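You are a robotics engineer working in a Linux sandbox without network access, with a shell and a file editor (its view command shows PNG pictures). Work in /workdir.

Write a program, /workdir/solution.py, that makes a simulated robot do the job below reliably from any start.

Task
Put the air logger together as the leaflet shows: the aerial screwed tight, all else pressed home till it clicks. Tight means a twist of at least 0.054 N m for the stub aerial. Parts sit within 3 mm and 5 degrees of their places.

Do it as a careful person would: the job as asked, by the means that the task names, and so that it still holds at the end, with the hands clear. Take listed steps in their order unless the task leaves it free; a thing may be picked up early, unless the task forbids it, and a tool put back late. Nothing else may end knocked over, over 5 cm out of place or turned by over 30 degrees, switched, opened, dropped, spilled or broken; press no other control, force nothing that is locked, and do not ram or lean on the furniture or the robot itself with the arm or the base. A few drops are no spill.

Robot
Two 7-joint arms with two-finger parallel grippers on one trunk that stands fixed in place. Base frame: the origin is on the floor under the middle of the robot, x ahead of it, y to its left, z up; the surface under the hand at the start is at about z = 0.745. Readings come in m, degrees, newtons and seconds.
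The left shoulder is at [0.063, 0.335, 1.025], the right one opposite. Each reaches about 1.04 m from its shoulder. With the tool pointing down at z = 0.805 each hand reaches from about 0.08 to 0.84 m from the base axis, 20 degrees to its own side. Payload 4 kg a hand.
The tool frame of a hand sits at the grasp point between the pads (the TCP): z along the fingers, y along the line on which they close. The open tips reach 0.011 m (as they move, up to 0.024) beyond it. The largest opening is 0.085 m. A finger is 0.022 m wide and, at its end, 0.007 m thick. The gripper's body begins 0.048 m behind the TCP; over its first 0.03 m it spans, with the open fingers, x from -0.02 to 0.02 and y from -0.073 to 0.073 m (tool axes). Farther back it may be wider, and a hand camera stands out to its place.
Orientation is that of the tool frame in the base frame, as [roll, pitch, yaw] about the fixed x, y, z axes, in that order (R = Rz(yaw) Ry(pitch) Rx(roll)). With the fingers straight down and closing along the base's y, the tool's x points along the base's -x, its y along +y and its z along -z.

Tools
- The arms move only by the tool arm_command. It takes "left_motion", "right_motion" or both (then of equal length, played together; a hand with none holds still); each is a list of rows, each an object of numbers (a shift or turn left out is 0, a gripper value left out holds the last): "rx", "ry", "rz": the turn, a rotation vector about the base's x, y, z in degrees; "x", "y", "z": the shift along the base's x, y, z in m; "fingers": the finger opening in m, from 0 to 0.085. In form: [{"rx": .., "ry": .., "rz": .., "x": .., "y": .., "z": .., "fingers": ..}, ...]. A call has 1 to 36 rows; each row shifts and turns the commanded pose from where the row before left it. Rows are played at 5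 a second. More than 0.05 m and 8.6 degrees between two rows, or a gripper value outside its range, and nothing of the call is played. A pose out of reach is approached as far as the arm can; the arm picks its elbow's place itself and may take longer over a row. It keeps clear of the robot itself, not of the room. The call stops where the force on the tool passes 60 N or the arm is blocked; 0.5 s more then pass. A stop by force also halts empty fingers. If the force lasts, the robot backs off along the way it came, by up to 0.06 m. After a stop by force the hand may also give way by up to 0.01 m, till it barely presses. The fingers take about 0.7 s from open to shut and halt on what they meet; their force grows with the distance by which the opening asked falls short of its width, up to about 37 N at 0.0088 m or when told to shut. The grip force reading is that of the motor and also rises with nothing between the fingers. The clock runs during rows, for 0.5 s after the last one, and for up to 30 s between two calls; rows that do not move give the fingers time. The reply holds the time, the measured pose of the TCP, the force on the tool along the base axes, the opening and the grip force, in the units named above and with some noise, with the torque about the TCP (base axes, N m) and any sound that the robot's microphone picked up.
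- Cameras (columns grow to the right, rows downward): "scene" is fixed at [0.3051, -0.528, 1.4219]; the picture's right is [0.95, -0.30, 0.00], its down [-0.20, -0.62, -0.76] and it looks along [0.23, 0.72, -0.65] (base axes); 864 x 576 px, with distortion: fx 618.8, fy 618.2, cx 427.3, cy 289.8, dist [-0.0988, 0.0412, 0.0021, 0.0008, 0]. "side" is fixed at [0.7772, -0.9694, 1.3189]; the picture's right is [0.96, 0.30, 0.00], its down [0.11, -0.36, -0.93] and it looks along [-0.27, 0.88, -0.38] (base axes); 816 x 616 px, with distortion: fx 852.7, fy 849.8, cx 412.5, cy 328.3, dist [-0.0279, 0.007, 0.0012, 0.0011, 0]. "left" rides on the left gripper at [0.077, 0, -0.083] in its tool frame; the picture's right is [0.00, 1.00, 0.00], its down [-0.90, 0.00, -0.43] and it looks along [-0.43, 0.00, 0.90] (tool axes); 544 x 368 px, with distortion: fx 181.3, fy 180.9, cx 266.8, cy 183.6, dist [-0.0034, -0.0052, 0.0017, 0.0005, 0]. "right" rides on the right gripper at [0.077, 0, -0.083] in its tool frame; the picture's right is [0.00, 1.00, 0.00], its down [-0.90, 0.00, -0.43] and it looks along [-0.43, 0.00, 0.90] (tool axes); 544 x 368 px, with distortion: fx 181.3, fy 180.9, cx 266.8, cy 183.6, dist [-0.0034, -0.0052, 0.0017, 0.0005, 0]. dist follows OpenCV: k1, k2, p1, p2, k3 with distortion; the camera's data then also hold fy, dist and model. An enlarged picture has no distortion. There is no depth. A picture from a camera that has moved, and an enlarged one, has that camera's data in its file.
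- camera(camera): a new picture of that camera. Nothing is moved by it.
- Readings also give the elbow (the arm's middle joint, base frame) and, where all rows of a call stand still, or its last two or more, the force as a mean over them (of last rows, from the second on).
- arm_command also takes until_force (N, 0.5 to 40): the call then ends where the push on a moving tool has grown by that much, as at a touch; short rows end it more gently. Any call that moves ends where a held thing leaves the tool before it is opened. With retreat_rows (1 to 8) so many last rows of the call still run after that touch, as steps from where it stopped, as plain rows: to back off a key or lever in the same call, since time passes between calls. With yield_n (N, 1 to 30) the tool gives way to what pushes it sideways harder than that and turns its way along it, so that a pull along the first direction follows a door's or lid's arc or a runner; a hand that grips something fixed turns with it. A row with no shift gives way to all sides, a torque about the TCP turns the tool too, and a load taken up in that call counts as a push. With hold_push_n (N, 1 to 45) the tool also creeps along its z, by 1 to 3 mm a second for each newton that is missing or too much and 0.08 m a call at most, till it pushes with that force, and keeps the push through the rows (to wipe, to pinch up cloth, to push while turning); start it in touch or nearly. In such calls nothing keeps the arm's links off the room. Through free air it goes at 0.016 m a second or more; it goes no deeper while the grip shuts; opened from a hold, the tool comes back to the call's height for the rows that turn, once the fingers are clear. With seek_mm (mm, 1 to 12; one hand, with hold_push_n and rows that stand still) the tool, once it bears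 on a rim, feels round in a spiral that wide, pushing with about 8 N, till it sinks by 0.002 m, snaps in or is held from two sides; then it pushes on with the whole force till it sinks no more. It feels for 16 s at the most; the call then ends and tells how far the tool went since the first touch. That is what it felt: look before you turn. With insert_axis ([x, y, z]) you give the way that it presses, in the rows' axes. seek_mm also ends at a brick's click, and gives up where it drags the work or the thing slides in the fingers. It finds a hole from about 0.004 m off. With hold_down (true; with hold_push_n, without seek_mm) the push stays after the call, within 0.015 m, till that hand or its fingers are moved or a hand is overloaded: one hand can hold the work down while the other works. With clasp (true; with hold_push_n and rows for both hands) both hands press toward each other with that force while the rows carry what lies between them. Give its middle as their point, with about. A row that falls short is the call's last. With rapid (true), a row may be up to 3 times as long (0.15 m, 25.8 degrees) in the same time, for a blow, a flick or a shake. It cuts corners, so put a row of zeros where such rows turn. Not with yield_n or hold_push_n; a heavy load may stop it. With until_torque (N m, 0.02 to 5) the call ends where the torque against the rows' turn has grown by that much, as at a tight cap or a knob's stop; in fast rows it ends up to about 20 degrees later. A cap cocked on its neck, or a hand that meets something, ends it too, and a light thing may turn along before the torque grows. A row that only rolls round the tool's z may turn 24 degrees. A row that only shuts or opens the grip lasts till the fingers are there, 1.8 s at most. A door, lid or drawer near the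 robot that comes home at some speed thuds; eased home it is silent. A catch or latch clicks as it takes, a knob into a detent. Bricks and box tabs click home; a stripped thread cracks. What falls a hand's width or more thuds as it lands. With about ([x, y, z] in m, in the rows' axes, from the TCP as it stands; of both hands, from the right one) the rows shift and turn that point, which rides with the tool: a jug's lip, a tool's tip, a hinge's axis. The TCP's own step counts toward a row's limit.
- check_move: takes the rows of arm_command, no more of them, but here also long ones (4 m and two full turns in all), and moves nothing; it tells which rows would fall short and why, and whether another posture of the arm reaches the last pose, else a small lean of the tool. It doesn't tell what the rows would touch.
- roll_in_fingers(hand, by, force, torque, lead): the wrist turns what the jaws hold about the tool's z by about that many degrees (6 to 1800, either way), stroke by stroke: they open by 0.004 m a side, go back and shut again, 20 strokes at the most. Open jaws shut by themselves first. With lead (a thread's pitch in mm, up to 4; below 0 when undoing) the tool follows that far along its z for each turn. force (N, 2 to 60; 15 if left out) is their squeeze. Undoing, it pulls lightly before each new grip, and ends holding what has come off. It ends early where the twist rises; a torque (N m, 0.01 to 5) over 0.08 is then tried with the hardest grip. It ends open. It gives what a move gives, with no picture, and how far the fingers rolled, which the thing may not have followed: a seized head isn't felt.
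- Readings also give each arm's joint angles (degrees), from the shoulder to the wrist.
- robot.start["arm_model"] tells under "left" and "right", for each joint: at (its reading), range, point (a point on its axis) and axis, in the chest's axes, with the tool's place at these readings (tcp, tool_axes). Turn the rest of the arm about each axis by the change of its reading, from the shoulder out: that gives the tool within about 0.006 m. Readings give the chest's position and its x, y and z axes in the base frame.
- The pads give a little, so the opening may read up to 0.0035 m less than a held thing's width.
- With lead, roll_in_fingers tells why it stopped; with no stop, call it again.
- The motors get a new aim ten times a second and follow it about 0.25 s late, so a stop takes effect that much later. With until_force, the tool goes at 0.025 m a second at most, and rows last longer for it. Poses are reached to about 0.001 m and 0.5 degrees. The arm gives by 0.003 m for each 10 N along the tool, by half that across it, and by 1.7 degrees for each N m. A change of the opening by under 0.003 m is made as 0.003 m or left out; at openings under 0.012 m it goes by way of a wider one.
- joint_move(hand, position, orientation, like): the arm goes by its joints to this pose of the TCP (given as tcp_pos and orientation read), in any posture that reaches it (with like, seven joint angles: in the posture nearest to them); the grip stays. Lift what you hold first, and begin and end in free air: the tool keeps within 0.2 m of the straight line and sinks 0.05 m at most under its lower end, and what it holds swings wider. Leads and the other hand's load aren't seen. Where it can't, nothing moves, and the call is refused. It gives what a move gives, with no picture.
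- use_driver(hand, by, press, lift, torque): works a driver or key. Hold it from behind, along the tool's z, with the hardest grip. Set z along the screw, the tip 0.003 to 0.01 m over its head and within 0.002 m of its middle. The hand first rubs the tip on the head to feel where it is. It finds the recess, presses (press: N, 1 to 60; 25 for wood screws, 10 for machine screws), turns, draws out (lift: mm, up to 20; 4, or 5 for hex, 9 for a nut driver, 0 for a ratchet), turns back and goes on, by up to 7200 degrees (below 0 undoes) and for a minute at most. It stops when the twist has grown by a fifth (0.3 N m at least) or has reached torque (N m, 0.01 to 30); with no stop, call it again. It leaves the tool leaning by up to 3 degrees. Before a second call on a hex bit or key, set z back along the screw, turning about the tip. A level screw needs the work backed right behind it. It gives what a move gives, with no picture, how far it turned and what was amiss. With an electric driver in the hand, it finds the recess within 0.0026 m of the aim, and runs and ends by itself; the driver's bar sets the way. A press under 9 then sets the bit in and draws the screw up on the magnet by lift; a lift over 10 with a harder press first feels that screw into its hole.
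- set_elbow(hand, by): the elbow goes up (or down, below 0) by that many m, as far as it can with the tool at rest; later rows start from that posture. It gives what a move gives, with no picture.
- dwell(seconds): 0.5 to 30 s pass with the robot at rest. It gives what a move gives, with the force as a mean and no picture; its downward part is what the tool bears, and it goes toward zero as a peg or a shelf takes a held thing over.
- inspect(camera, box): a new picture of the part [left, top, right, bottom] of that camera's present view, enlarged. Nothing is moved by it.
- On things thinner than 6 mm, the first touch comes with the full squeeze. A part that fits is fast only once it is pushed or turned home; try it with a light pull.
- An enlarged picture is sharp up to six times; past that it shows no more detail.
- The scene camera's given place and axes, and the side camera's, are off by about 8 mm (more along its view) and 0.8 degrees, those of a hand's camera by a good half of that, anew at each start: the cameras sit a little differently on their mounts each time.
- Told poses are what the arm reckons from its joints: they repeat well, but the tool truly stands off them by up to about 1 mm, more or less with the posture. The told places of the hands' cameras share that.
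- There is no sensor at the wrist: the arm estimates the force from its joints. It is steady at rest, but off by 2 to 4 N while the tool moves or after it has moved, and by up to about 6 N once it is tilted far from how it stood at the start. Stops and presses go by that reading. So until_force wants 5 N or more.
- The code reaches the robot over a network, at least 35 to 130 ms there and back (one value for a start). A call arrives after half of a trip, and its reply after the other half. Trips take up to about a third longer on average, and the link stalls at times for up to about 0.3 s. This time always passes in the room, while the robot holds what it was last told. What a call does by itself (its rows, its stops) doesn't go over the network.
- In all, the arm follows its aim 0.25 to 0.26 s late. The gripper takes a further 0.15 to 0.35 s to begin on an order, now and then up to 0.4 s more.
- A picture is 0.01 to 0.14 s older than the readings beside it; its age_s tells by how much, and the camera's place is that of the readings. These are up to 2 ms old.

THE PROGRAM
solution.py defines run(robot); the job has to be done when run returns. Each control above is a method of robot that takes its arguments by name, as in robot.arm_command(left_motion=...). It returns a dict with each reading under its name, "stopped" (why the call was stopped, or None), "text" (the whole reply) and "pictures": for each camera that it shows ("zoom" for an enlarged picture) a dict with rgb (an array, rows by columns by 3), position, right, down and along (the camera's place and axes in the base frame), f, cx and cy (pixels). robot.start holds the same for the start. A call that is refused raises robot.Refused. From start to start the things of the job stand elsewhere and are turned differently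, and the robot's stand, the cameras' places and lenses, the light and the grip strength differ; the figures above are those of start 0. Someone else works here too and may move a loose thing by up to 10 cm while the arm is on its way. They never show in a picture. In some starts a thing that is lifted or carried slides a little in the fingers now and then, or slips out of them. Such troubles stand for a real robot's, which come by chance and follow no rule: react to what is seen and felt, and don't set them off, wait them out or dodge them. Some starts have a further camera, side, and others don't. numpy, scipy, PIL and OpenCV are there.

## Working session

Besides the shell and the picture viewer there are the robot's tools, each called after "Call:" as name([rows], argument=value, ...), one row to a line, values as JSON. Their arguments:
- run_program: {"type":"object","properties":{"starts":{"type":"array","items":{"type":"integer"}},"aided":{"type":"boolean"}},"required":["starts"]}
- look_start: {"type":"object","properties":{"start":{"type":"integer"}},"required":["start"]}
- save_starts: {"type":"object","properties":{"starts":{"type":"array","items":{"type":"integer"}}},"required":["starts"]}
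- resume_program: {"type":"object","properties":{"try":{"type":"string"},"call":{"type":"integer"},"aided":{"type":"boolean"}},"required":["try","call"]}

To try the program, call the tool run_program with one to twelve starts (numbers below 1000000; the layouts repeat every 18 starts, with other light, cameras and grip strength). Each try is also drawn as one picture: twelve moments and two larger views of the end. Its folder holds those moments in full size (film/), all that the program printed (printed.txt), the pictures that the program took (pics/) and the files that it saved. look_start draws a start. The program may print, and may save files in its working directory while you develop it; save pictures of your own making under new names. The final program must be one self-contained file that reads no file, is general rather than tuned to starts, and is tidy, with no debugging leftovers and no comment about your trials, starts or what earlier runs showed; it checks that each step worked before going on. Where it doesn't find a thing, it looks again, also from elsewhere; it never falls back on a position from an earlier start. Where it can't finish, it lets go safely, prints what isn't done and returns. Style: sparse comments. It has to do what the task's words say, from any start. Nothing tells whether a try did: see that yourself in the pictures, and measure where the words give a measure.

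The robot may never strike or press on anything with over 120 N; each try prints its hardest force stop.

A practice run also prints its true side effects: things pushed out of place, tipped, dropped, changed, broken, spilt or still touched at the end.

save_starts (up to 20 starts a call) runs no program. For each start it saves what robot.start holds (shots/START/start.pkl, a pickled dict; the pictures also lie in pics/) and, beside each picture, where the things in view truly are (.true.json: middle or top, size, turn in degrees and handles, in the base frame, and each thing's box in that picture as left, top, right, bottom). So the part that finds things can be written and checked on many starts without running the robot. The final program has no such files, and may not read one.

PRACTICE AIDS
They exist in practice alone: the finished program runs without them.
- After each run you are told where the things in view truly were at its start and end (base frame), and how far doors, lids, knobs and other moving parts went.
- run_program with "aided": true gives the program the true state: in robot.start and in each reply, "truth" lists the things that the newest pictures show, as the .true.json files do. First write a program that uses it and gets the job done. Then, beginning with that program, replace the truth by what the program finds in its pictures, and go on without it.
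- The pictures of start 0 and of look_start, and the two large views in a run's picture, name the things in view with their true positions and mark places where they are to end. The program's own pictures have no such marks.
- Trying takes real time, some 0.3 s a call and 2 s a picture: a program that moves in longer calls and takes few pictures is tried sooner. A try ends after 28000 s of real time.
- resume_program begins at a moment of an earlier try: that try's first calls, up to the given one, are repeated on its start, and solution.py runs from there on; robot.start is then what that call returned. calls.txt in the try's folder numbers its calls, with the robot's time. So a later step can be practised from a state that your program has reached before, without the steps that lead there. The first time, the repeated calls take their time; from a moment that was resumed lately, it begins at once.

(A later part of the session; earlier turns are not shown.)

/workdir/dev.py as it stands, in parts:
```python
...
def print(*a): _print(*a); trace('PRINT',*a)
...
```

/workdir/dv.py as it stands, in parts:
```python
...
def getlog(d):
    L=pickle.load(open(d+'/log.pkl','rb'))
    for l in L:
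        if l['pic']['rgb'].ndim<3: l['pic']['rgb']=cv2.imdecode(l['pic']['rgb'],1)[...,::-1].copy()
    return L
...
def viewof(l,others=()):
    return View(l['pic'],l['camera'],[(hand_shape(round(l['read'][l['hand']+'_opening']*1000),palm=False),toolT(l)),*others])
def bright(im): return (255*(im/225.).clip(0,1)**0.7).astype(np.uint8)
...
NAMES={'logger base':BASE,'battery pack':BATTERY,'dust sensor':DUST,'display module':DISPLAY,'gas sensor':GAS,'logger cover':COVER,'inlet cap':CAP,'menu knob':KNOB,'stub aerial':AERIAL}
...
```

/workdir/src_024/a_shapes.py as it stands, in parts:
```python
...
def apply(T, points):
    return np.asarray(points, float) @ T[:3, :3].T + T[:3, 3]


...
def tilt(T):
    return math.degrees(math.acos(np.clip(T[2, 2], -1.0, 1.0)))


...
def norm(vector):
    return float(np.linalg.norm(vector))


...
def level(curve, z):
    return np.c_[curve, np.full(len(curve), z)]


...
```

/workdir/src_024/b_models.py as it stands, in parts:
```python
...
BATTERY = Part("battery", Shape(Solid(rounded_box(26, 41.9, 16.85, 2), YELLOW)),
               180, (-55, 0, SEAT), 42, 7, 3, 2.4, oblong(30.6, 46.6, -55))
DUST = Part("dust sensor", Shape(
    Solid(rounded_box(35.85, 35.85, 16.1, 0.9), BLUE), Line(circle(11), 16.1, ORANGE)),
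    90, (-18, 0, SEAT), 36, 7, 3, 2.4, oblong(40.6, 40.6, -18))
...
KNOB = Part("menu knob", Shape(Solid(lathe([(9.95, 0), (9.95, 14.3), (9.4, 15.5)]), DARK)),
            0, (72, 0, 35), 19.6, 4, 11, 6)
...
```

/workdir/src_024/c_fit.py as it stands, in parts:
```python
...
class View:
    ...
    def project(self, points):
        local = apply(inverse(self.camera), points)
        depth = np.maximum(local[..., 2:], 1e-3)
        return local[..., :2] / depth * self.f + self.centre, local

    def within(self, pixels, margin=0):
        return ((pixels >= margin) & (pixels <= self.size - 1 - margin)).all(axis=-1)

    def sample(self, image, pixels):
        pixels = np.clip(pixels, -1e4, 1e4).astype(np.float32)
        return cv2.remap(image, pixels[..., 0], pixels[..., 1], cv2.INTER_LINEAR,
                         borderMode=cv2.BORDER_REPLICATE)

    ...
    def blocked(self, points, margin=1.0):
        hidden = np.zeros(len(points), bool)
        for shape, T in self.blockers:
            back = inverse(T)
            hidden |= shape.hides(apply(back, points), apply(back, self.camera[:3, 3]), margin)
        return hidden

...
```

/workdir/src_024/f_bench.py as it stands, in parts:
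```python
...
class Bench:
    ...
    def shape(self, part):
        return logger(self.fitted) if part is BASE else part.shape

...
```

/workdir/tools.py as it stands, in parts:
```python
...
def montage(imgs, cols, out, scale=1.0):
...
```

```bash
cd /workdir; for s in 3 11 12; do echo == $s; grep -E -B3 -A14 'STOP.*left the tool' runs/025_start$s/trace.txt | grep -v 'examine/travel' | cut -c1-230 ; done
```

```text
== 3
  [81] 136s fetch/pick l [332.6 111.  795.6] [180.0, -0.2, 5.6] o=36.0 F=[3.3, 3.0, -2.2]    
  [82] 137s carry/rise l [332.4 111.7 832.3] [180.0, -0.2, 5.7] o=36.0 F=[0.0, 1.2, -2.3]    
carry 0 2
  [83] 139s carry/travel l [382.6  92.5 832.3] [180.0, 0.0, -11.0] o=0.0 F=[1.6, 1.9, -1.5]  q=[ 49  30  17 113 -14  39 -12] LIKE [ 47.  36.  20. 101. -16.  45.  15.] STOP stopped (left hand): the held thing left the tool; the com
PRINT dust sensor: it slipped out of the fingers
  [84] 141s back_off/fingers l [382.1  92.6 832. ] [180.0, 0.0, -11.0] o=8.0 F=[1.2, 1.6, -1.8]    
  [85] 142s back_off/rise l [382.1  93.  895.7] [180.0, 0.0, -11.0] o=8.0 F=[0.0, 0.3, -0.6]    
fallen (0.97, 179) (0.97, 179) (0.97, 179) (0.97, 179) (0.95, 0) (0.95, 0) (0.95, 0) (0.95, 0)
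examine dust sensor [382.6  92.5] 0.95 [373.34  96.32 745.35   0.27  -0.    -8.13] tilt 0 true-est [-0.33 -0.28 -0.4 ] tilt 0
plan left -19.037372037281173 0
  [92] 180s pick/travel l [373.1  95.8 878.9] [-179.9, 0.2, -8.2] o=8.0 F=[0.1, 1.1, -1.1]  q=[ 50  24  18 112 -10  46 -18]  
recheck dust sensor 0.98 [373.13  96.11 745.     0.    -0.    -8.04] [-0.15 -0.26  0.01] true-est [-0.13 -0.11 -0.05] tilt 0
  [94] 182s fetch/pick l [372.8  96.1 795.9] [179.8, 0.0, -8.2] o=50.3 F=[-0.2, 0.9, -0.8]    
recheck dust sensor 0.99 [373.13  96.07 745.     0.    -0.    -8.02] [ 0.01 -0.04  0.02] true-est [-0.13 -0.07 -0.05] tilt 0
  [96] 184s fetch/pick l [373.3  95.9 775.2] [179.8, 0.0, -8.2] o=50.3 F=[-0.3, 0.5, -0.6] {'until_force': 12}   
== 11
  [89] 148s pick/fingers l [394.1 325.  776.8] [180.0, -0.1, -72.0] o=26.1 F=[0.3, -0.8, 0.1]    
grip 0.82 [-0.19 -0.02  0.    0.    0.1   0.56] true-est [-0.04 -0.13  0.4 ] tilt 0
  [91] 149s fetch/pick l [394.9 325.2 797.4] [180.0, -0.1, -72.1] o=18.8 F=[-0.8, -1.0, -1.1]    
  [92] 150s carry/rise l [394.6 325.6 798.1] [180.0, -0.1, -72.0] o=0.0 F=[0.0, -0.9, -0.7]   STOP stopped in row 1 (left hand): the held thing left the tool; the commanded pose is now the measured one 
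PRINT display: it slipped out of the fingers
  [93] 152s back_off/fingers l [394.3 325.6 798.4] [180.0, -0.1, -72.0] o=8.1 F=[0.1, -0.9, -0.6]    
  [94] 153s back_off/rise l [394.2 326.  895.1] [-179.9, -0.1, -72.0] o=8.1 F=[-0.4, -0.8, -1.8]    
fallen (0.77, 1) (0.77, 1) (0.77, 0) (0.77, 1) (0.77, 0) (0.77, 0) (0.77, 1) (0.77, 1)
examine display [394.6 325.6] 0.77 [395.27 324.31 745.24  -0.56   0.14 -71.68] tilt 1 true-est [-0.35 -0.38  0.16] tilt 0
plan left -17.66816992827049 0
  [101] 190s pick/travel l [395.5 324.6 879.3] [-179.9, 0.1, -72.0] o=8.1 F=[0.8, 0.9, -1.7]  q=[ 15  18  17 122  -8  42  80]  
recheck display 0.94 [395.14 324.97 745.    -0.     0.   -71.56] [-0.73 -0.01  0.19] true-est [-0.14 -0.97  0.4 ] tilt 0
  [103] 191s fetch/pick l [394.9 325.3 803.7] [180.0, -0.2, -71.5] o=40.0 F=[2.3, 2.2, -1.6]    
recheck display 0.96 [395.09 324.71 745.    -0.     0.   -71.56] [ 0.23 -0.12 -0.  ] true-est [-0.09 -0.71  0.4 ] tilt 0
  [105] 193s fetch/pick l [394.7 325.1 776.9] [180.0, -0.2, -71.5] o=40.0 F=[0.2, 0.6, 0.4] {'until_force': 12}   
--
  [219] 363s fetch/pick l [ 460.7 -138.2  793.6] [-180.0, 0.0, -40.5] o=20.0 F=[-0.1, 0.3, -1.3]    
  [220] 364s carry/rise l [ 460.6 -138.9  830.8] [179.9, 0.0, -40.5] o=20.0 F=[-0.7, -1.4, -2.3]    
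carry 45 2
  [221] 365s carry/rise l [ 460.9 -138.8  837.6] [179.9, -0.1, -40.5] o=0.0 F=[-1.5, -0.1, -0.9]   STOP stopped in row 1 (left hand): the held thing left the tool; the commanded pose is now the measured one 
PRINT menu knob: it slipped out of the fingers
  [222] 366s back_off/fingers l [ 460.8 -138.4  837.7] [179.9, 0.1, -40.5] o=8.1 F=[-1.0, 0.3, -0.6]    
  [223] 367s back_off/rise l [ 460.8 -139.1  894.9] [-180.0, 0.0, -40.4] o=8.1 F=[-0.2, 0.0, -2.3]    
fallen (0.86, 90) (0.86, 89) (0.86, 90) (0.86, 89) (0.82, 90) (0.81, 90) (0.79, 89) (0.76, 90)
examine menu knob [ 460.9 -138.8] 0.86 [ 451.25 -141.62  755.21 -122.11  -24.41  125.76] tilt 89 true-est [-0.6  -0.15 -0.29] tilt 90
shift left 50 180 10.194405783140327
  [230] 403s pick/travel l [ 386.6 -152.   880.6] [-179.9, 39.4, -170.5] o=8.1 F=[-0.6, -1.0, -2.0]  q=[86 45 17 87 36 50 73]  
recheck menu knob 0.84 [ 451.43 -141.62  754.95    6.76  -89.21    6.83] [ 0.   -0.04 -0.01] true-est [-0.77 -0.21 -0.03] tilt 90
  [232] 405s shift/pick l [ 412.4 -147.1  791. ] [179.9, 39.4, -171.5] o=33.9 F=[1.3, -1.4, -1.0]    
recheck menu knob 0.78 [ 451.9  -141.22  754.95    6.84  -89.2     6.91] [0.01 0.32 0.  ] true-est [-1.24 -0.59 -0.03] tilt 90
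  [234] 407s shift/pick l [ 426.6 -145.5  773.7] [180.0, 39.4, -171.4] o=33.9 F=[-0.4, -0.3, -0.9] {'until_force': 12}   
== 12
  [67] 122s fetch/pick l [408.2 246.2 795.3] [180.0, -0.1, 16.9] o=36.0 F=[-1.8, -0.3, 0.0]    
  [68] 123s carry/rise l [408.  246.1 832.6] [179.9, -0.1, 17.0] o=36.0 F=[-1.1, -0.5, 0.1]    
carry 0 2
  [69] 127s carry/travel l [472.1 261.9 833.6] [-180.0, 0.1, 66.8] o=6.5 F=[0.0, 0.3, -0.8]  q=[ 23  32  19 110 -15  41 -61] LIKE [  18.   38.   20.   98.  -16.   47. -111.] STOP stopped (left hand): the held thing left the tool; 
PRINT dust sensor: it slipped out of the fingers
  [70] 128s back_off/fingers l [471.8 261.6 833.4] [-180.0, 0.2, 66.8] o=14.8 F=[0.1, -1.0, -0.3]    
  [71] 129s back_off/rise l [471.  261.5 894.6] [179.9, 0.1, 66.8] o=14.8 F=[-0.2, -0.9, 0.1]    
fallen (0.85, 0) (0.85, 0) (0.85, 0) (0.85, 0) (0.85, 0) (0.85, 0) (0.85, 0) (0.85, 0)
examine dust sensor [472.1 261.9] 0.85 [479.69 253.31 744.35  -0.01  -0.33 -55.5 ] tilt 0 true-est [-0.65  0.67  0.6 ] tilt 0
plan left -18.51755497358 0
  [78] 168s pick/travel l [479.7 253.4 879.4] [-179.9, 0.2, -55.5] o=14.8 F=[-0.6, -0.3, -0.2]  q=[ 23  28  18 105 -10  49  55]  
recheck dust sensor 0.98 [479.45 253.05 745.     0.    -0.   -55.52] [ 0.18 -0.44  0.01] true-est [-0.45  0.95 -0.05] tilt 0
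  [80] 170s fetch/pick l [479.1 253.  796.2] [-179.9, 0.2, -55.5] o=50.0 F=[-0.8, -0.6, 0.0]    
recheck dust sensor 0.0 [479.45 253.05 745.     0.    -0.   -55.52] [ 0.  0. -0.] true-est [-86.45 -30.05  -0.05] tilt 0
PRINT dust sensor: the dust sensor is not where it was
--
  [131] 267s fetch/pick l [524.6 134.7 797.5] [180.0, -0.1, 4.8] o=25.9 F=[-1.1, 1.2, 0.6]    
  [132] 268s carry/rise l [524.4 134.4 834. ] [180.0, -0.1, 4.8] o=25.9 F=[-0.2, -0.8, -0.5]    
carry 0 2
  [133] 271s carry/travel l [533.2 204.4 834.1] [-179.7, -0.1, -17.6] o=0.0 F=[-1.2, 0.6, -0.9]  q=[ 26  38  18  95 -14  48  15] LIKE [ 14.  36.  20. 101. -16.  46.  74.] STOP stopped (left hand): the held thing left the tool; the
PRINT display: it slipped out of the fingers
  [134] 272s back_off/fingers l [532.6 202.8 833.9] [-179.8, -0.1, -17.7] o=7.9 F=[-1.9, -0.7, -0.7]    
  [135] 273s back_off/rise l [532.4 202.7 895.3] [-179.8, -0.2, -17.7] o=7.9 F=[-1.4, -0.7, 0.4]    
fallen (0.89, 0) (0.89, 0) (0.89, 0) (0.89, 0) (0.89, 0) (0.89, 0) (0.89, 0) (0.88, 0)
examine display [533.2 204.4] 0.89 [532.21 194.17 744.48   0.13  -0.01 -15.08] tilt 0 true-est [-0.21 -0.15  0.92] tilt 0
plan left -19.945572181053777 0
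  [142] 311s pick/travel l [531.9 194.1 879.4] [-179.8, 0.1, -15.0] o=7.9 F=[-2.7, -0.2, 1.1]  q=[ 28  35  18  92 -12  55  10]  
recheck display 0.99 [532.2  193.68 745.    -0.     0.   -15.11] [ 0.04 -0.35 -0.06] true-est [-0.2   0.32  0.4 ] tilt 0
  [144] 312s fetch/pick l [532.1 193.8 804.3] [-180.0, 0.0, -15.0] o=40.0 F=[-1.3, 0.5, -0.5]    
recheck display 1.0 [532.15 193.38 745.    -0.     0.   -15.08] [ 0.03 -0.3   0.02] true-est [-0.15  0.62  0.4 ] tilt 0
  [146] 315s fetch/pick l [531.8 193.6 777.2] [-180.0, -0.1, -15.0] o=40.0 F=[-0.5, -1.4, 0.8] {'until_force': 12}   
```

```bash
cd /workdir; cat exp/chaos.py; cat dv.py; nproc; cat runs/025_start11/trace.txt | grep -E '^(shift|put_down|plan|examine|grip|regauge|PRINT)' | sed -n '/menu knob/,$p' | cut -c1-200 | head -20
```

```text
ATTEMPTS=4
_fit=Job.fit; _dropped=set()
def _chaos_fit(self,part):
    arm=self.arm
    if part in _dropped: return _fit(self,part)
    _dropped.add(part); rng=self.rng; mode=self.mode
    if mode=='tilt' and part is COVER: mode='move'
    if mode=='base':
        yaws=[180*round(heading(inverse(arm.hold)[:,0])/180)] if part is COVER else (0,180)
        _,yaw=min(self.seatings(arm,part,yaws))
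        T=pose(*rng.uniform(-22,22,2))@self.over_seat(part,yaw,max(self.room.top+15-TABLE-part.seat[2],70))@pose(rz=rng.uniform(-25,25))
        arm.travel(T,self.room); arm.fingers(arm.opening+14)
    else:
        xy=self.free_spots(part)[0]; yaw=heading(xy-arm.shoulder[:2])+rng.uniform(-60,60)
        if mode=='tilt':
            T=pointing((*xy,TABLE+150),yaw,rng.uniform(55,70)); arm.travel(T,self.room)
            arm.go(pose(z=TABLE+45-arm.bulk(T)[:,2].min())@T); arm.fingers(arm.opening+14)
        else:
            d=np.array([math.cos(math.radians(yaw+70)),math.sin(math.radians(yaw+70))])
            T=pointing((*(xy-d*110),arm.tool[2,3]),yaw); arm.travel(T,self.room)
            rows=[dict(x=d[0]*.03,y=d[1]*.03) for _ in range(5)]; rows[1]['fingers']=(arm.opening+10)/1000
            arm.held=None; arm.play(rows); arm.aim=arm.tool
    arm.held=None; arm.play([{}]*5); self.rise(arm); arm.look(None)
    t=Dev.truth.get(TRUE[part]); trace('DROPPED',part.name,mode,t['centre'],'tilt',t['tilt'],'tool',arm.tool[:2,3])
    raise Slipped('test drop')
Job.fit=_chaos_fit
def run(robot):
    job=Job(robot); k=int(round(robot.start['left_tcp_pos'][0]*1e4))
    job.rng=np.random.default_rng(k+SEED); job.mode=MODES.get(k) or ['base','tilt','move'][k%3]; print(k,job.mode)
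    for part in STEPS:
        if not job.install(part):
            print('FAILED',part.name); job.back_off(); job.missing=(lambda m=job.missing,p=part:[q for q in m() if q is not p]); job.arm.held=None
    job.withdraw()
SEED=0; MODES={5308:'tilt',3958:'base'}
import sys,glob,pickle,os; sys.path.insert(0,'/workdir')
from tools import montage, load, truth
for f in sorted(glob.glob('/workdir/src/[a-z]_*.py')): exec(compile(open(f).read(),f,'exec'))
trace=print
np.set_printoptions(precision=2,suppress=True,linewidth=220)
def getlog(d):
    L=pickle.load(open(d+'/log.pkl','rb'))
    for l in L:
        if l['pic']['rgb'].ndim<3: l['pic']['rgb']=cv2.imdecode(l['pic']['rgb'],1)[...,::-1].copy()
    return L
def toolT(l):
    h=l['hand']; return placed(l['read'][h+'_tcp_pos'],Rotation.from_euler('xyz',l['read'][h+'_orientation'],degrees=True))
def viewof(l,others=()):
    return View(l['pic'],l['camera'],[(hand_shape(round(l['read'][l['hand']+'_opening']*1000),palm=False),toolT(l)),*others])
def bright(im): return (255*(im/225.).clip(0,1)**0.7).astype(np.uint8)
def shown(l,which=-1):
    im=bright(l['pic']['rgb']); last={}
    for f in l['fits']:
        if f['size'] not in last or which==-1 or f['score']>last[f['size']]['score']: last[f['size']]=f
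    for f in last.values():
        for (u,v),h in zip(f['uv'].astype(float),f['hit']): cv2.circle(im,(int(round(u)),int(round(v))),1,(0,255,0) if h else (255,0,0),-1)
    t=f"{l['n']} {'/'.join(l['who'][-2:])} "+' '.join('%.2f'%f['score'] for f in last.values())
    cv2.putText(im,t,(3,16),0,0.55,(0,0,0),3); cv2.putText(im,t,(3,16),0,0.55,(255,255,0),1)
    return im
def draw(l,v,S,f,txt=''):
    img=bright(l['pic']['rgb']); P,n,t,_=v.outline(S,f.T)
    if len(P):
        uv=v.project(P)[0]; o,s=v.edges(uv,n,t,4); hit=((abs(o)<max(1.2,.2/v.scale(P.mean(0))))&(s>1.5*v.floor)).any(1)
        for (a,b),h in zip(uv,hit): cv2.circle(img,(int(round(a)),int(round(b))),1,(0,255,0) if h else (255,0,0),-1)
    cv2.putText(img,'%d %.2f %s'%(l['n'],f.score,txt),(3,16),0,0.55,(255,255,0),1)
    return img
SURVEYS={int(d.split('start')[1]):d for d in glob.glob('/workdir/runs/009_*')+glob.glob('/workdir/runs/010_*')}
NAMES={'logger base':BASE,'battery pack':BATTERY,'dust sensor':DUST,'display module':DISPLAY,'gas sensor':GAS,'logger cover':COVER,'inlet cap':CAP,'menu knob':KNOB,'stub aerial':AERIAL}
if __name__=='__main__':
    L=getlog(glob.glob('/workdir/runs/'+sys.argv[1]+'*')[0]); a=sys.argv[2:]
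    want=[]
    for x in a:
        if '-' in x: p,q=x.split('-'); want+=range(int(p),int(q)+1)
        else: want.append(int(x))
    ims=[shown(l) for l in L if l['n'] in want]; n=len(ims)
    montage(ims,2 if n<=4 else 3 if n<=9 else 4 if n<=16 else 5,'/workdir/pics/m.png',1 if n<=4 else 0.85 if n<=9 else 0.7 if n<=16 else 0.56)
2
PRINT menu knob: it slipped out of the fingers
examine menu knob [ 460.9 -138.8] 0.86 [ 451.25 -141.62  755.21 -122.11  -24.41  125.76] tilt 89 true-est [-0.6  -0.15 -0.29] tilt 90
shift left 50 180 10.194405783140327
grip 0.59 [-0.29 -0.02  0.31 -0.08  0.01 -0.  ] true-est [-0.89  0.07 -0.03] tilt 90
put_down 0.0 [360.   0. 745.   0.   0. -90.]
regauge (0.71, [0.0, -0.09, 0.0, 0.0]) (0.71, [-0.0, -0.09, 0.01, 0.0]) (0.7, [0.6, -0.13, -1.65, 3.17]) (0.71, [0.0, -0.09, 0.0, 0.0]) true-est [0.07 0.15 0.32] tilt 0
plan left -19.903316470494868 45
grip 0.87 [-0.81 -0.78  0.14  0.15  0.14  5.06] true-est [ 0.09 -0.9   0.25] tilt 1
regauge (0.96, [-0.03, -0.05, -0.02, -0.0]) (0.96, [-0.0, -0.04, -0.09, -0.0]) (0.96, [-0.02, -0.05, -0.05, -0.35]) (0.96, [-0.03, -0.05, -0.02, -0.0]) true-est [-1.03  0.68  0.52] tilt 1
regauge (0.94, [-0.01, 0.01, -0.01, -0.0]) (0.94, [-0.0, 0.01, -0.04, -0.0]) (0.96, [-0.08, 0.0, 0.06, -0.29]) (0.94, [-0.01, 0.01, -0.01, -0.0]) true-est [-0.14  0.59  1.41] tilt 1
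regauge (0.96, [-0.01, 0.0, -0.01, -0.0]) (0.96, [-0.0, 0.0, -0.03, -0.0]) (0.96, [0.0, -0.01, -0.0, -0.55]) (0.96, [-0.01, 0.0, -0.01, -0.0]) true-est [-0.44  0.2   0.61] tilt 1
regauge (0.96, [-0.01, 0.0, -0.0, -0.0]) (0.96, [-0.0, 0.0, -0.01, -0.0]) (0.96, [-0.02, -0.01, 0.04, -0.55]) (0.96, [-0.01, 0.0, -0.0, -0.0]) true-est [-0.54  1.    1.31] tilt 1
plan left 12.10782474580653 0
grip 1.0 [-0.46  0.03 -1.01 -0.2  -0.1   0.15] true-est [-0.48 -0.68  0.1 ] tilt 0
regauge (1.0, [0.0, 0.02, -0.0, 0.0]) (1.0, [0.0, 0.02, -0.01, 0.0]) (1.0, [0.18, 0.01, -0.18, -0.14]) (1.0, [0.0, 0.02, -0.0, 0.0]) true-est [ 0.12 -0.51  0.1 ] tilt 0
regauge (0.88, [-0.0, 0.0, -0.0, 0.0]) (0.88, [0.0, -0.0, -0.02, -0.0]) (0.88, [0.52, -0.02, -0.66, -0.77]) (0.88, [-0.0, 0.0, -0.0, 0.0]) true-est [ 0.11 -0.01  0.39] tilt 0
PRINT The logger is assembled.
PRINT real 858 cpu 53 pictures 110
```

```bash
cd /workdir; python - <<'E'
from dv import *
L=getlog('runs/025_start11')
sel=[l for l in L if l['who'][-1] in('look','examine') and ('pick' in l['who'] or 'examine' in l['who'])]
print([(l['n'],l['who'][-2:]) for l in sel])
ims=[bright(l['pic']['rgb']) for l in L if l['n'] in (225,227,229,231,233)]
print([l['pic']['rgb'].shape for l in L][:3])
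L2=getlog('runs/020_start1')
print([(l['n'],l['who'][-2:]) for l in L2 if 'examine' in l['who']])
rs=[l for l in L if 'recheck' in l['who'] and 'pick' in l['who']]
print([l['n'] for l in rs])
ims+=[bright(l['pic']['rgb']) for l in rs[1::2]][:11]
montage(ims,4,'pics/m.png',0.7)
E
```

```text
[(39, ['look', 'look']), (63, ['look', 'look']), (90, ['look', 'look']), (96, ['examine', 'look']), (98, ['examine', 'look']), (100, ['examine', 'look']), (107, ['look', 'look']), (143, ['look', 'look']), (168, ['look', 'look']), (192, ['look', 'look']), (218, ['look', 'look']), (225, ['examine', 'look']), (227, ['examine', 'look']), (229, ['examine', 'look']), (236, ['look', 'look']), (254, ['look', 'look']), (289, ['look', 'look'])]
[(371, 544, 3), (371, 544, 3), (371, 544, 3)]
[(66, ['examine', 'look']), (68, ['examine', 'look']), (70, ['examine', 'look']), (80, ['examine', 'look']), (82, ['examine', 'look']), (84, ['examine', 'look']), (150, ['examine', 'look']), (152, ['examine', 'look']), (154, ['examine', 'look']), (215, ['examine', 'look']), (217, ['examine', 'look']), (219, ['examine', 'look']), (229, ['examine', 'look']), (231, ['examine', 'look']), (233, ['examine', 'look']), (261, ['examine', 'look']), (263, ['examine', 'look']), (265, ['examine', 'look']), (275, ['examine', 'look']), (277, ['examine', 'look']), (279, ['examine', 'look']), (290, ['examine', 'look']), (292, ['examine', 'look']), (294, ['examine', 'look']), (305, ['examine', 'look']), (307, ['examine', 'look']), (309, ['examine', 'look']), (327, ['examine', 'look']), (329, ['examine', 'look']), (331, ['examine', 'look']), (341, ['examine', 'look']), (343, ['examine', 'look']), (345, ['examine', 'look']), (615, ['examine', 'look']), (617, ['examine', 'look']), (619, ['examine', 'look']), (638, ['examine', 'look']),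 (640, ['examine', 'look']), (642, ['examine', 'look']), (644, ['examine', 'look']), (646, ['examine', 'look']), (648, ['examine', 'look']), (658, ['examine', 'look']), (660, ['examine', 'look']), (662, ['examine', 'look']), (664, ['examine', 'look']), (666, ['examine', 'look']), (668, ['examine', 'look']), (670, ['examine', 'look']), (672, ['examine', 'look']), (674, ['examine', 'look']), (676, ['examine', 'look']), (678, ['examine', 'look']), (680, ['examine', 'look']), (690, ['examine', 'look']), (692, ['examine', 'look']), (694, ['examine', 'look']), (696, ['examine', 'look']), (698, ['examine', 'look']), (700, ['examine', 'look']), (711, ['examine', 'look']), (713, ['examine', 'look']), (715, ['examine', 'look']), (717, ['examine', 'look']), (719, ['examine', 'look']), (721, ['examine', 'look']), (731, ['examine', 'look']), (733, ['examine', 'look']), (735, ['examine', 'look']), (737, ['examine', 'look']), (739, ['examine', 'look']), (741, ['examine', 'look']), (743, ['examine', 'look']), (745, ['examine', 'look']), (747, ['examine', 'look']), (749, ['examine', 'look']), (751, ['examine', 'look']), (753, ['examine', 'look']), (763, ['examine', 'look']), (765, ['examine', 'look']), (767, ['examine', 'look']), (769, ['examine', 'look']), (771, ['examine', 'look']), (773, ['examine', 'look']), (791, ['examine', 'look']), (793, ['examine', 'look']), (795, ['examine', 'look']), (866, ['examine', 'look']), (868, ['examine', 'look']), (870, ['examine', 'look'])]
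[]
```

View /workdir/pics/m.png

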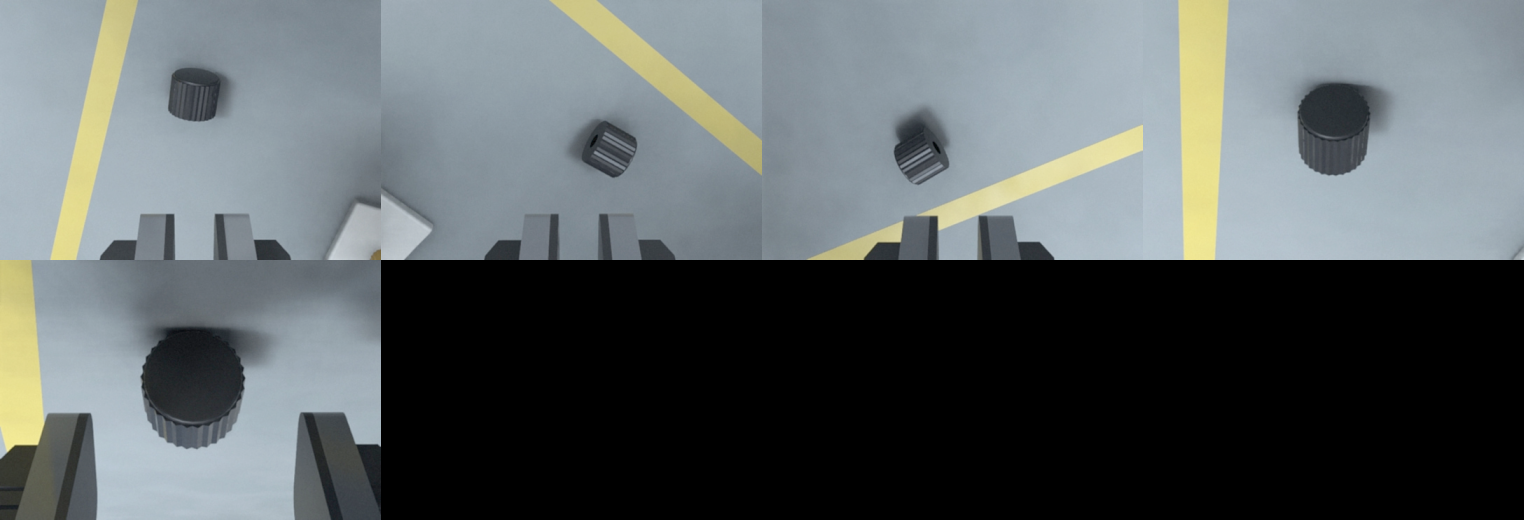

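```bash
cd /workdir; python - <<'E'
from dv import *
L=getlog('runs/025_start11'); L2=getlog('runs/020_start1')
ims=[bright(l['pic']['rgb']) for l in L if l['n'] in (36,39,96,98,104)]
ims+=[bright(l['pic']['rgb']) for l in L2 if l['n'] in (66,68,70,80,82,84,87,89,215,217,261)]
print([(l['n'],l['who'][-3:]) for l in L if 30<l['n']<40])
montage(ims,4,'pics/m.png',0.7)
E
```

```text
[(31, ['survey', 'discover', 'look']), (32, ['survey', 'discover', 'look']), (34, ['recheck', 'look', 'look']), (36, ['recheck', 'look', 'look']), (39, ['pick', 'look', 'look'])]
```

View /workdir/pics/m.png

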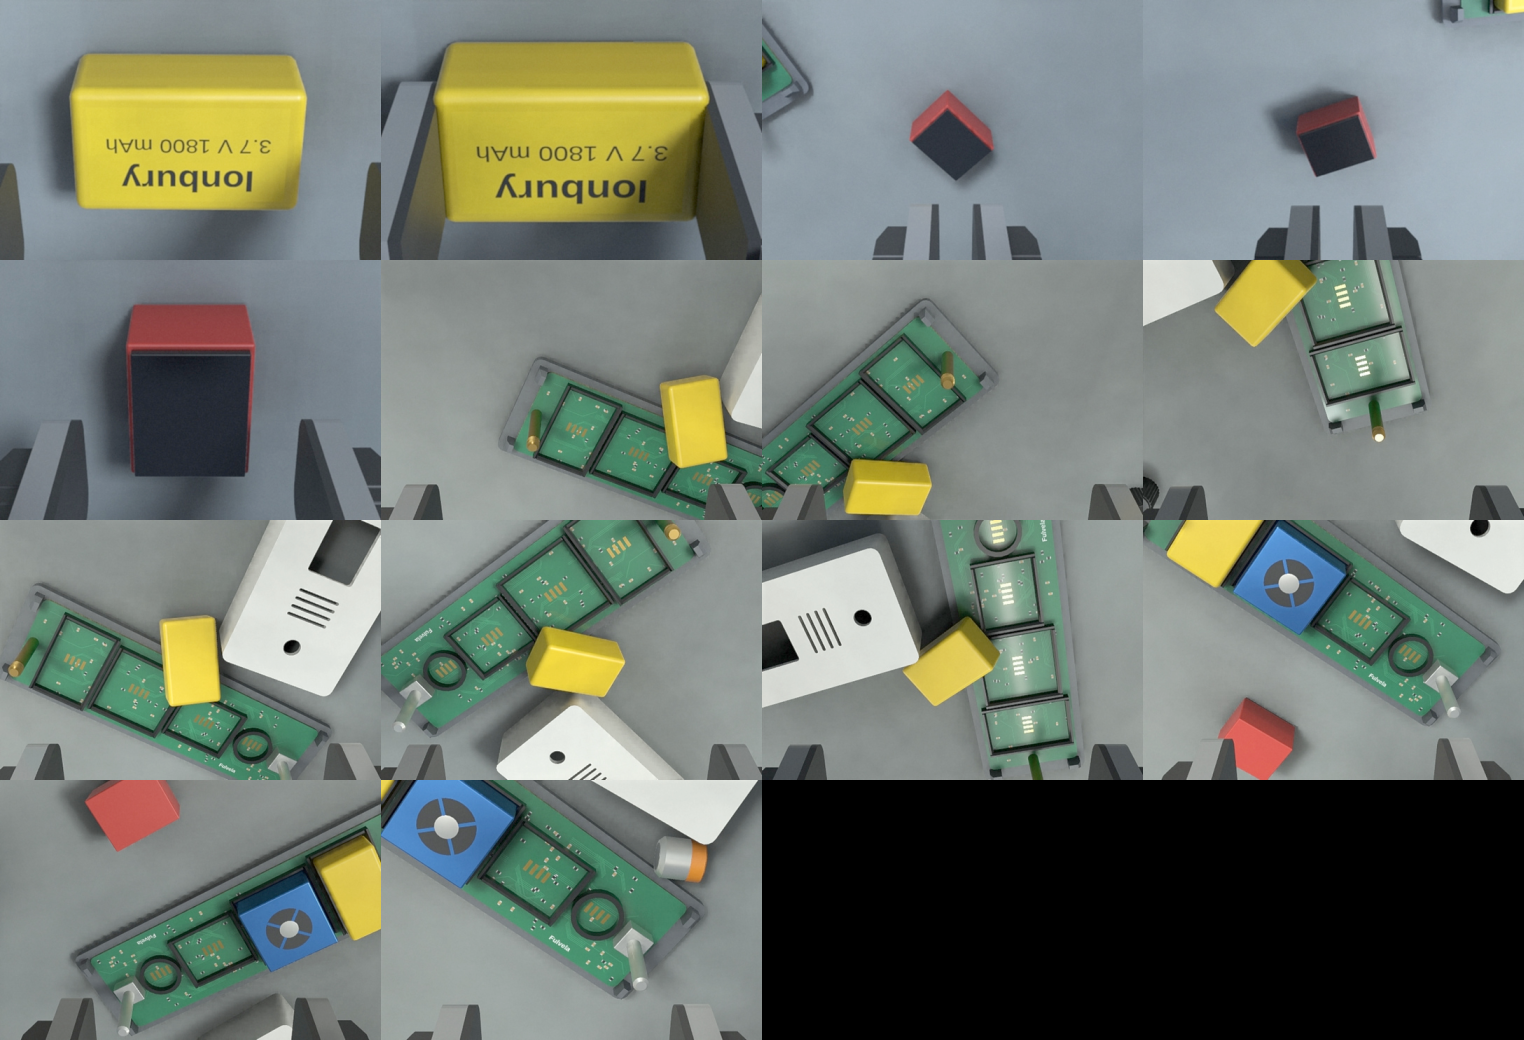

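```bash
cd /workdir; cat > exp/t18.py <<'E'
import sys; sys.path.insert(0,'/workdir')
from dv import *
def marked(view,T,z,r):
    points=apply(T,level(np.mgrid[-r:r+.1:0.5,-r:r+.1:0.5].reshape(2,-1).T,z))
    ray=view.camera[:3,3]-points.mean(axis=0); facing=(ray@T[:3,2])/norm(ray)*(1 if z>1 else -1)
    px=view.project(points)[0]
    if facing<0.25 or not view.within(px).all() or view.blocked(points[::7]).any(): return None
    n=int(len(points)**.5)
    face=view.sample(view.rgb,px.reshape(n,n,2)).max(axis=2)+5
    filled=cv2.morphologyEx(face,cv2.MORPH_CLOSE,np.ones((17,17),np.uint8))
    return round(facing,2),round(float(np.percentile(1-face/filled,93)),2)
for d in sorted(glob.glob('runs/02[0145]_*')+glob.glob('runs/019_*')):
    if not os.path.exists(d+'/log.pkl'): continue
    L=getlog(d); out={}
    for l in L:
        if not l['fits'] or not ('examine' in l['who'] or 'discover' in l['who']): continue
        for part,r in((BATTERY,10),(DUST,13),(KNOB,6)):
            fs=[f for f in l['fits'] if np.allclose(f['size'],part.shape.high-part.shape.low)]
            if not fs: continue
            f=max(fs,key=lambda f:f['score']-tilt(f['T'])/4000)
            if f['score']<.65: continue
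            v=viewof(l)
            m=[marked(v,f['T'],z,r) for z in(part.shape.high[2],0)]
            out.setdefault((part.name[:4],l['who'][-2][:2]),[]).append((l['truth'].get({v:k for k,v in NAMES.items()}[part],{}).get('tilt'),*m))
    print(d[5:],str(out).replace('np.float64','').replace('None','-').replace(' ',''))
E
python exp/t18.py | cut -c1-700
```

```text
019_start2 {('batt','di'):[(0,((0.95),0.4),-),(0,((0.95),0.4),-)],('dust','di'):[(0,((0.9),0.62),-)],('menu','di'):[(0,((0.84),0.07),-)]}
019_start4 {('batt','di'):[(0,((0.93),0.42),-)],('dust','di'):[(0,((0.95),0.67),-)],('menu','di'):[(0,((0.93),0.08),-)]}
019_start6 {('batt','di'):[(0,((0.97),0.4),-)],('dust','di'):[(0,((0.93),0.61),-)],('menu','di'):[(0,((0.94),0.1),-)]}
019_start7 {('batt','di'):[(0,((0.99),0.43),-),(0,((1.0),0.42),-)],('dust','di'):[(0,((0.98),0.67),-)],('menu','di'):[(0,((0.98),0.1),-),(0,((0.98),0.1),-)]}
020_start0 {('batt','di'):[(0,((0.96),0.4),-)],('dust','di'):[(0,((0.93),0.64),-)],('menu','di'):[(0,((0.95),0.1),-)]}
020_start1 {('batt','di'):[(0,((0.94),0.36),-),(0,((0.98),0.39),-)],('dust','di'):[(0,((0.92),0.62),-)],('menu','di'):[(0,((0.9),0.08),-)],('batt','ex'):[(161,((0.97),0.02),-),(161,((0.72),0.03),-),(161,((0.81),0.03),-)],('dust','ex'):[(5,((0.84),0.61),-),(5,((0.86),0.62),-),(5,((0.93),0.65),-)]}
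021_start4 {('batt','di'):[(0,((0.93),0.42),-)],('dust','di'):[(0,((0.95),0.67),-)],('menu','di'):[(0,((0.93),0.07),-)]}
021_start6 {('batt','di'):[(0,((0.96),0.39),-)],('dust','di'):[(0,((0.92),0.61),-)],('menu','di'):[(0,((0.94),0.11),-)]}
024_start4 {('batt','di'):[(0,((0.93),0.43),-)],('dust','di'):[(0,((0.95),0.67),-)],('menu','di'):[(0,((0.92),0.08),-)]}
024_start5 {('batt','di'):[(0,((1.0),0.37),-)],('dust','di'):[(0,((0.9),0.62),-)],('menu','di'):[(0,((0.96),0.11),-)]}
024_start8 {('batt','di'):[(0,((0.94),0.42),-)],('dust','di'):[(0,((0.93),0.6),-)],('menu','di'):[(0,((0.95),0.11),-)]}
024_start9 {('batt','di'):[(0,((1.0),0.38),-)],('dust','di'):[(0,((0.94),0.67),-)],('menu','di'):[(0,((0.91),0.1),-)]}
025_start10 {('batt','di'):[(0,((0.99),0.38),-)],('dust','di'):[(0,((0.92),0.62),-)],('menu','di'):[(0,((0.92),0.09),-)]}
025_start11 {('batt','di'):[(0,((0.96),0.32),-)],('dust','di'):[(0,((0.96),0.67),-)],('menu','di'):[(0,((0.93),0.09),-)],('menu','ex'):[(90,((0.35),0.06),-),(90,-,((0.25),0.66)),(90,-,((0.26),0.7))]}
025_start12 {('batt','di'):[(0,((0.95),0.36),-)],('dust','di'):[(0,((0.99),0.68),-)],('menu','di'):[(0,((0.97),0.1),-)],('dust','ex'):[(0,((0.91),0.6),-),(0,((0.92),0.63),-),(0,((0.89),0.69),-),(0,((0.91),0.62),-),(0,((0.9),0.6),-),(0,((0.9),0.65),-)]}
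025_start13 {('batt','di'):[(0,((1.0),0.4),-)],('dust','di'):[(0,((0.97),0.69),-)],('menu','di'):[(0,((0.93),0.11),-)]}
025_start3 {('batt','di'):[(0,((0.96),0.43),-),(0,((0.91),0.42),-)],('dust','di'):[(0,((0.89),0.61),-)],('menu','di'):[(0,((0.91),0.1),-)],('dust','ex'):[(0,((0.91),0.65),-),(0,((0.89),0.59),-),(0,((0.9),0.54),-)]}
025_start6 {('batt','di'):[(0,((0.96),0.41),-)],('dust','di'):[(0,((0.92),0.61),-)],('menu','di'):[(0,((0.94),0.11),-),(0,((0.97),0.08),-)]}
```

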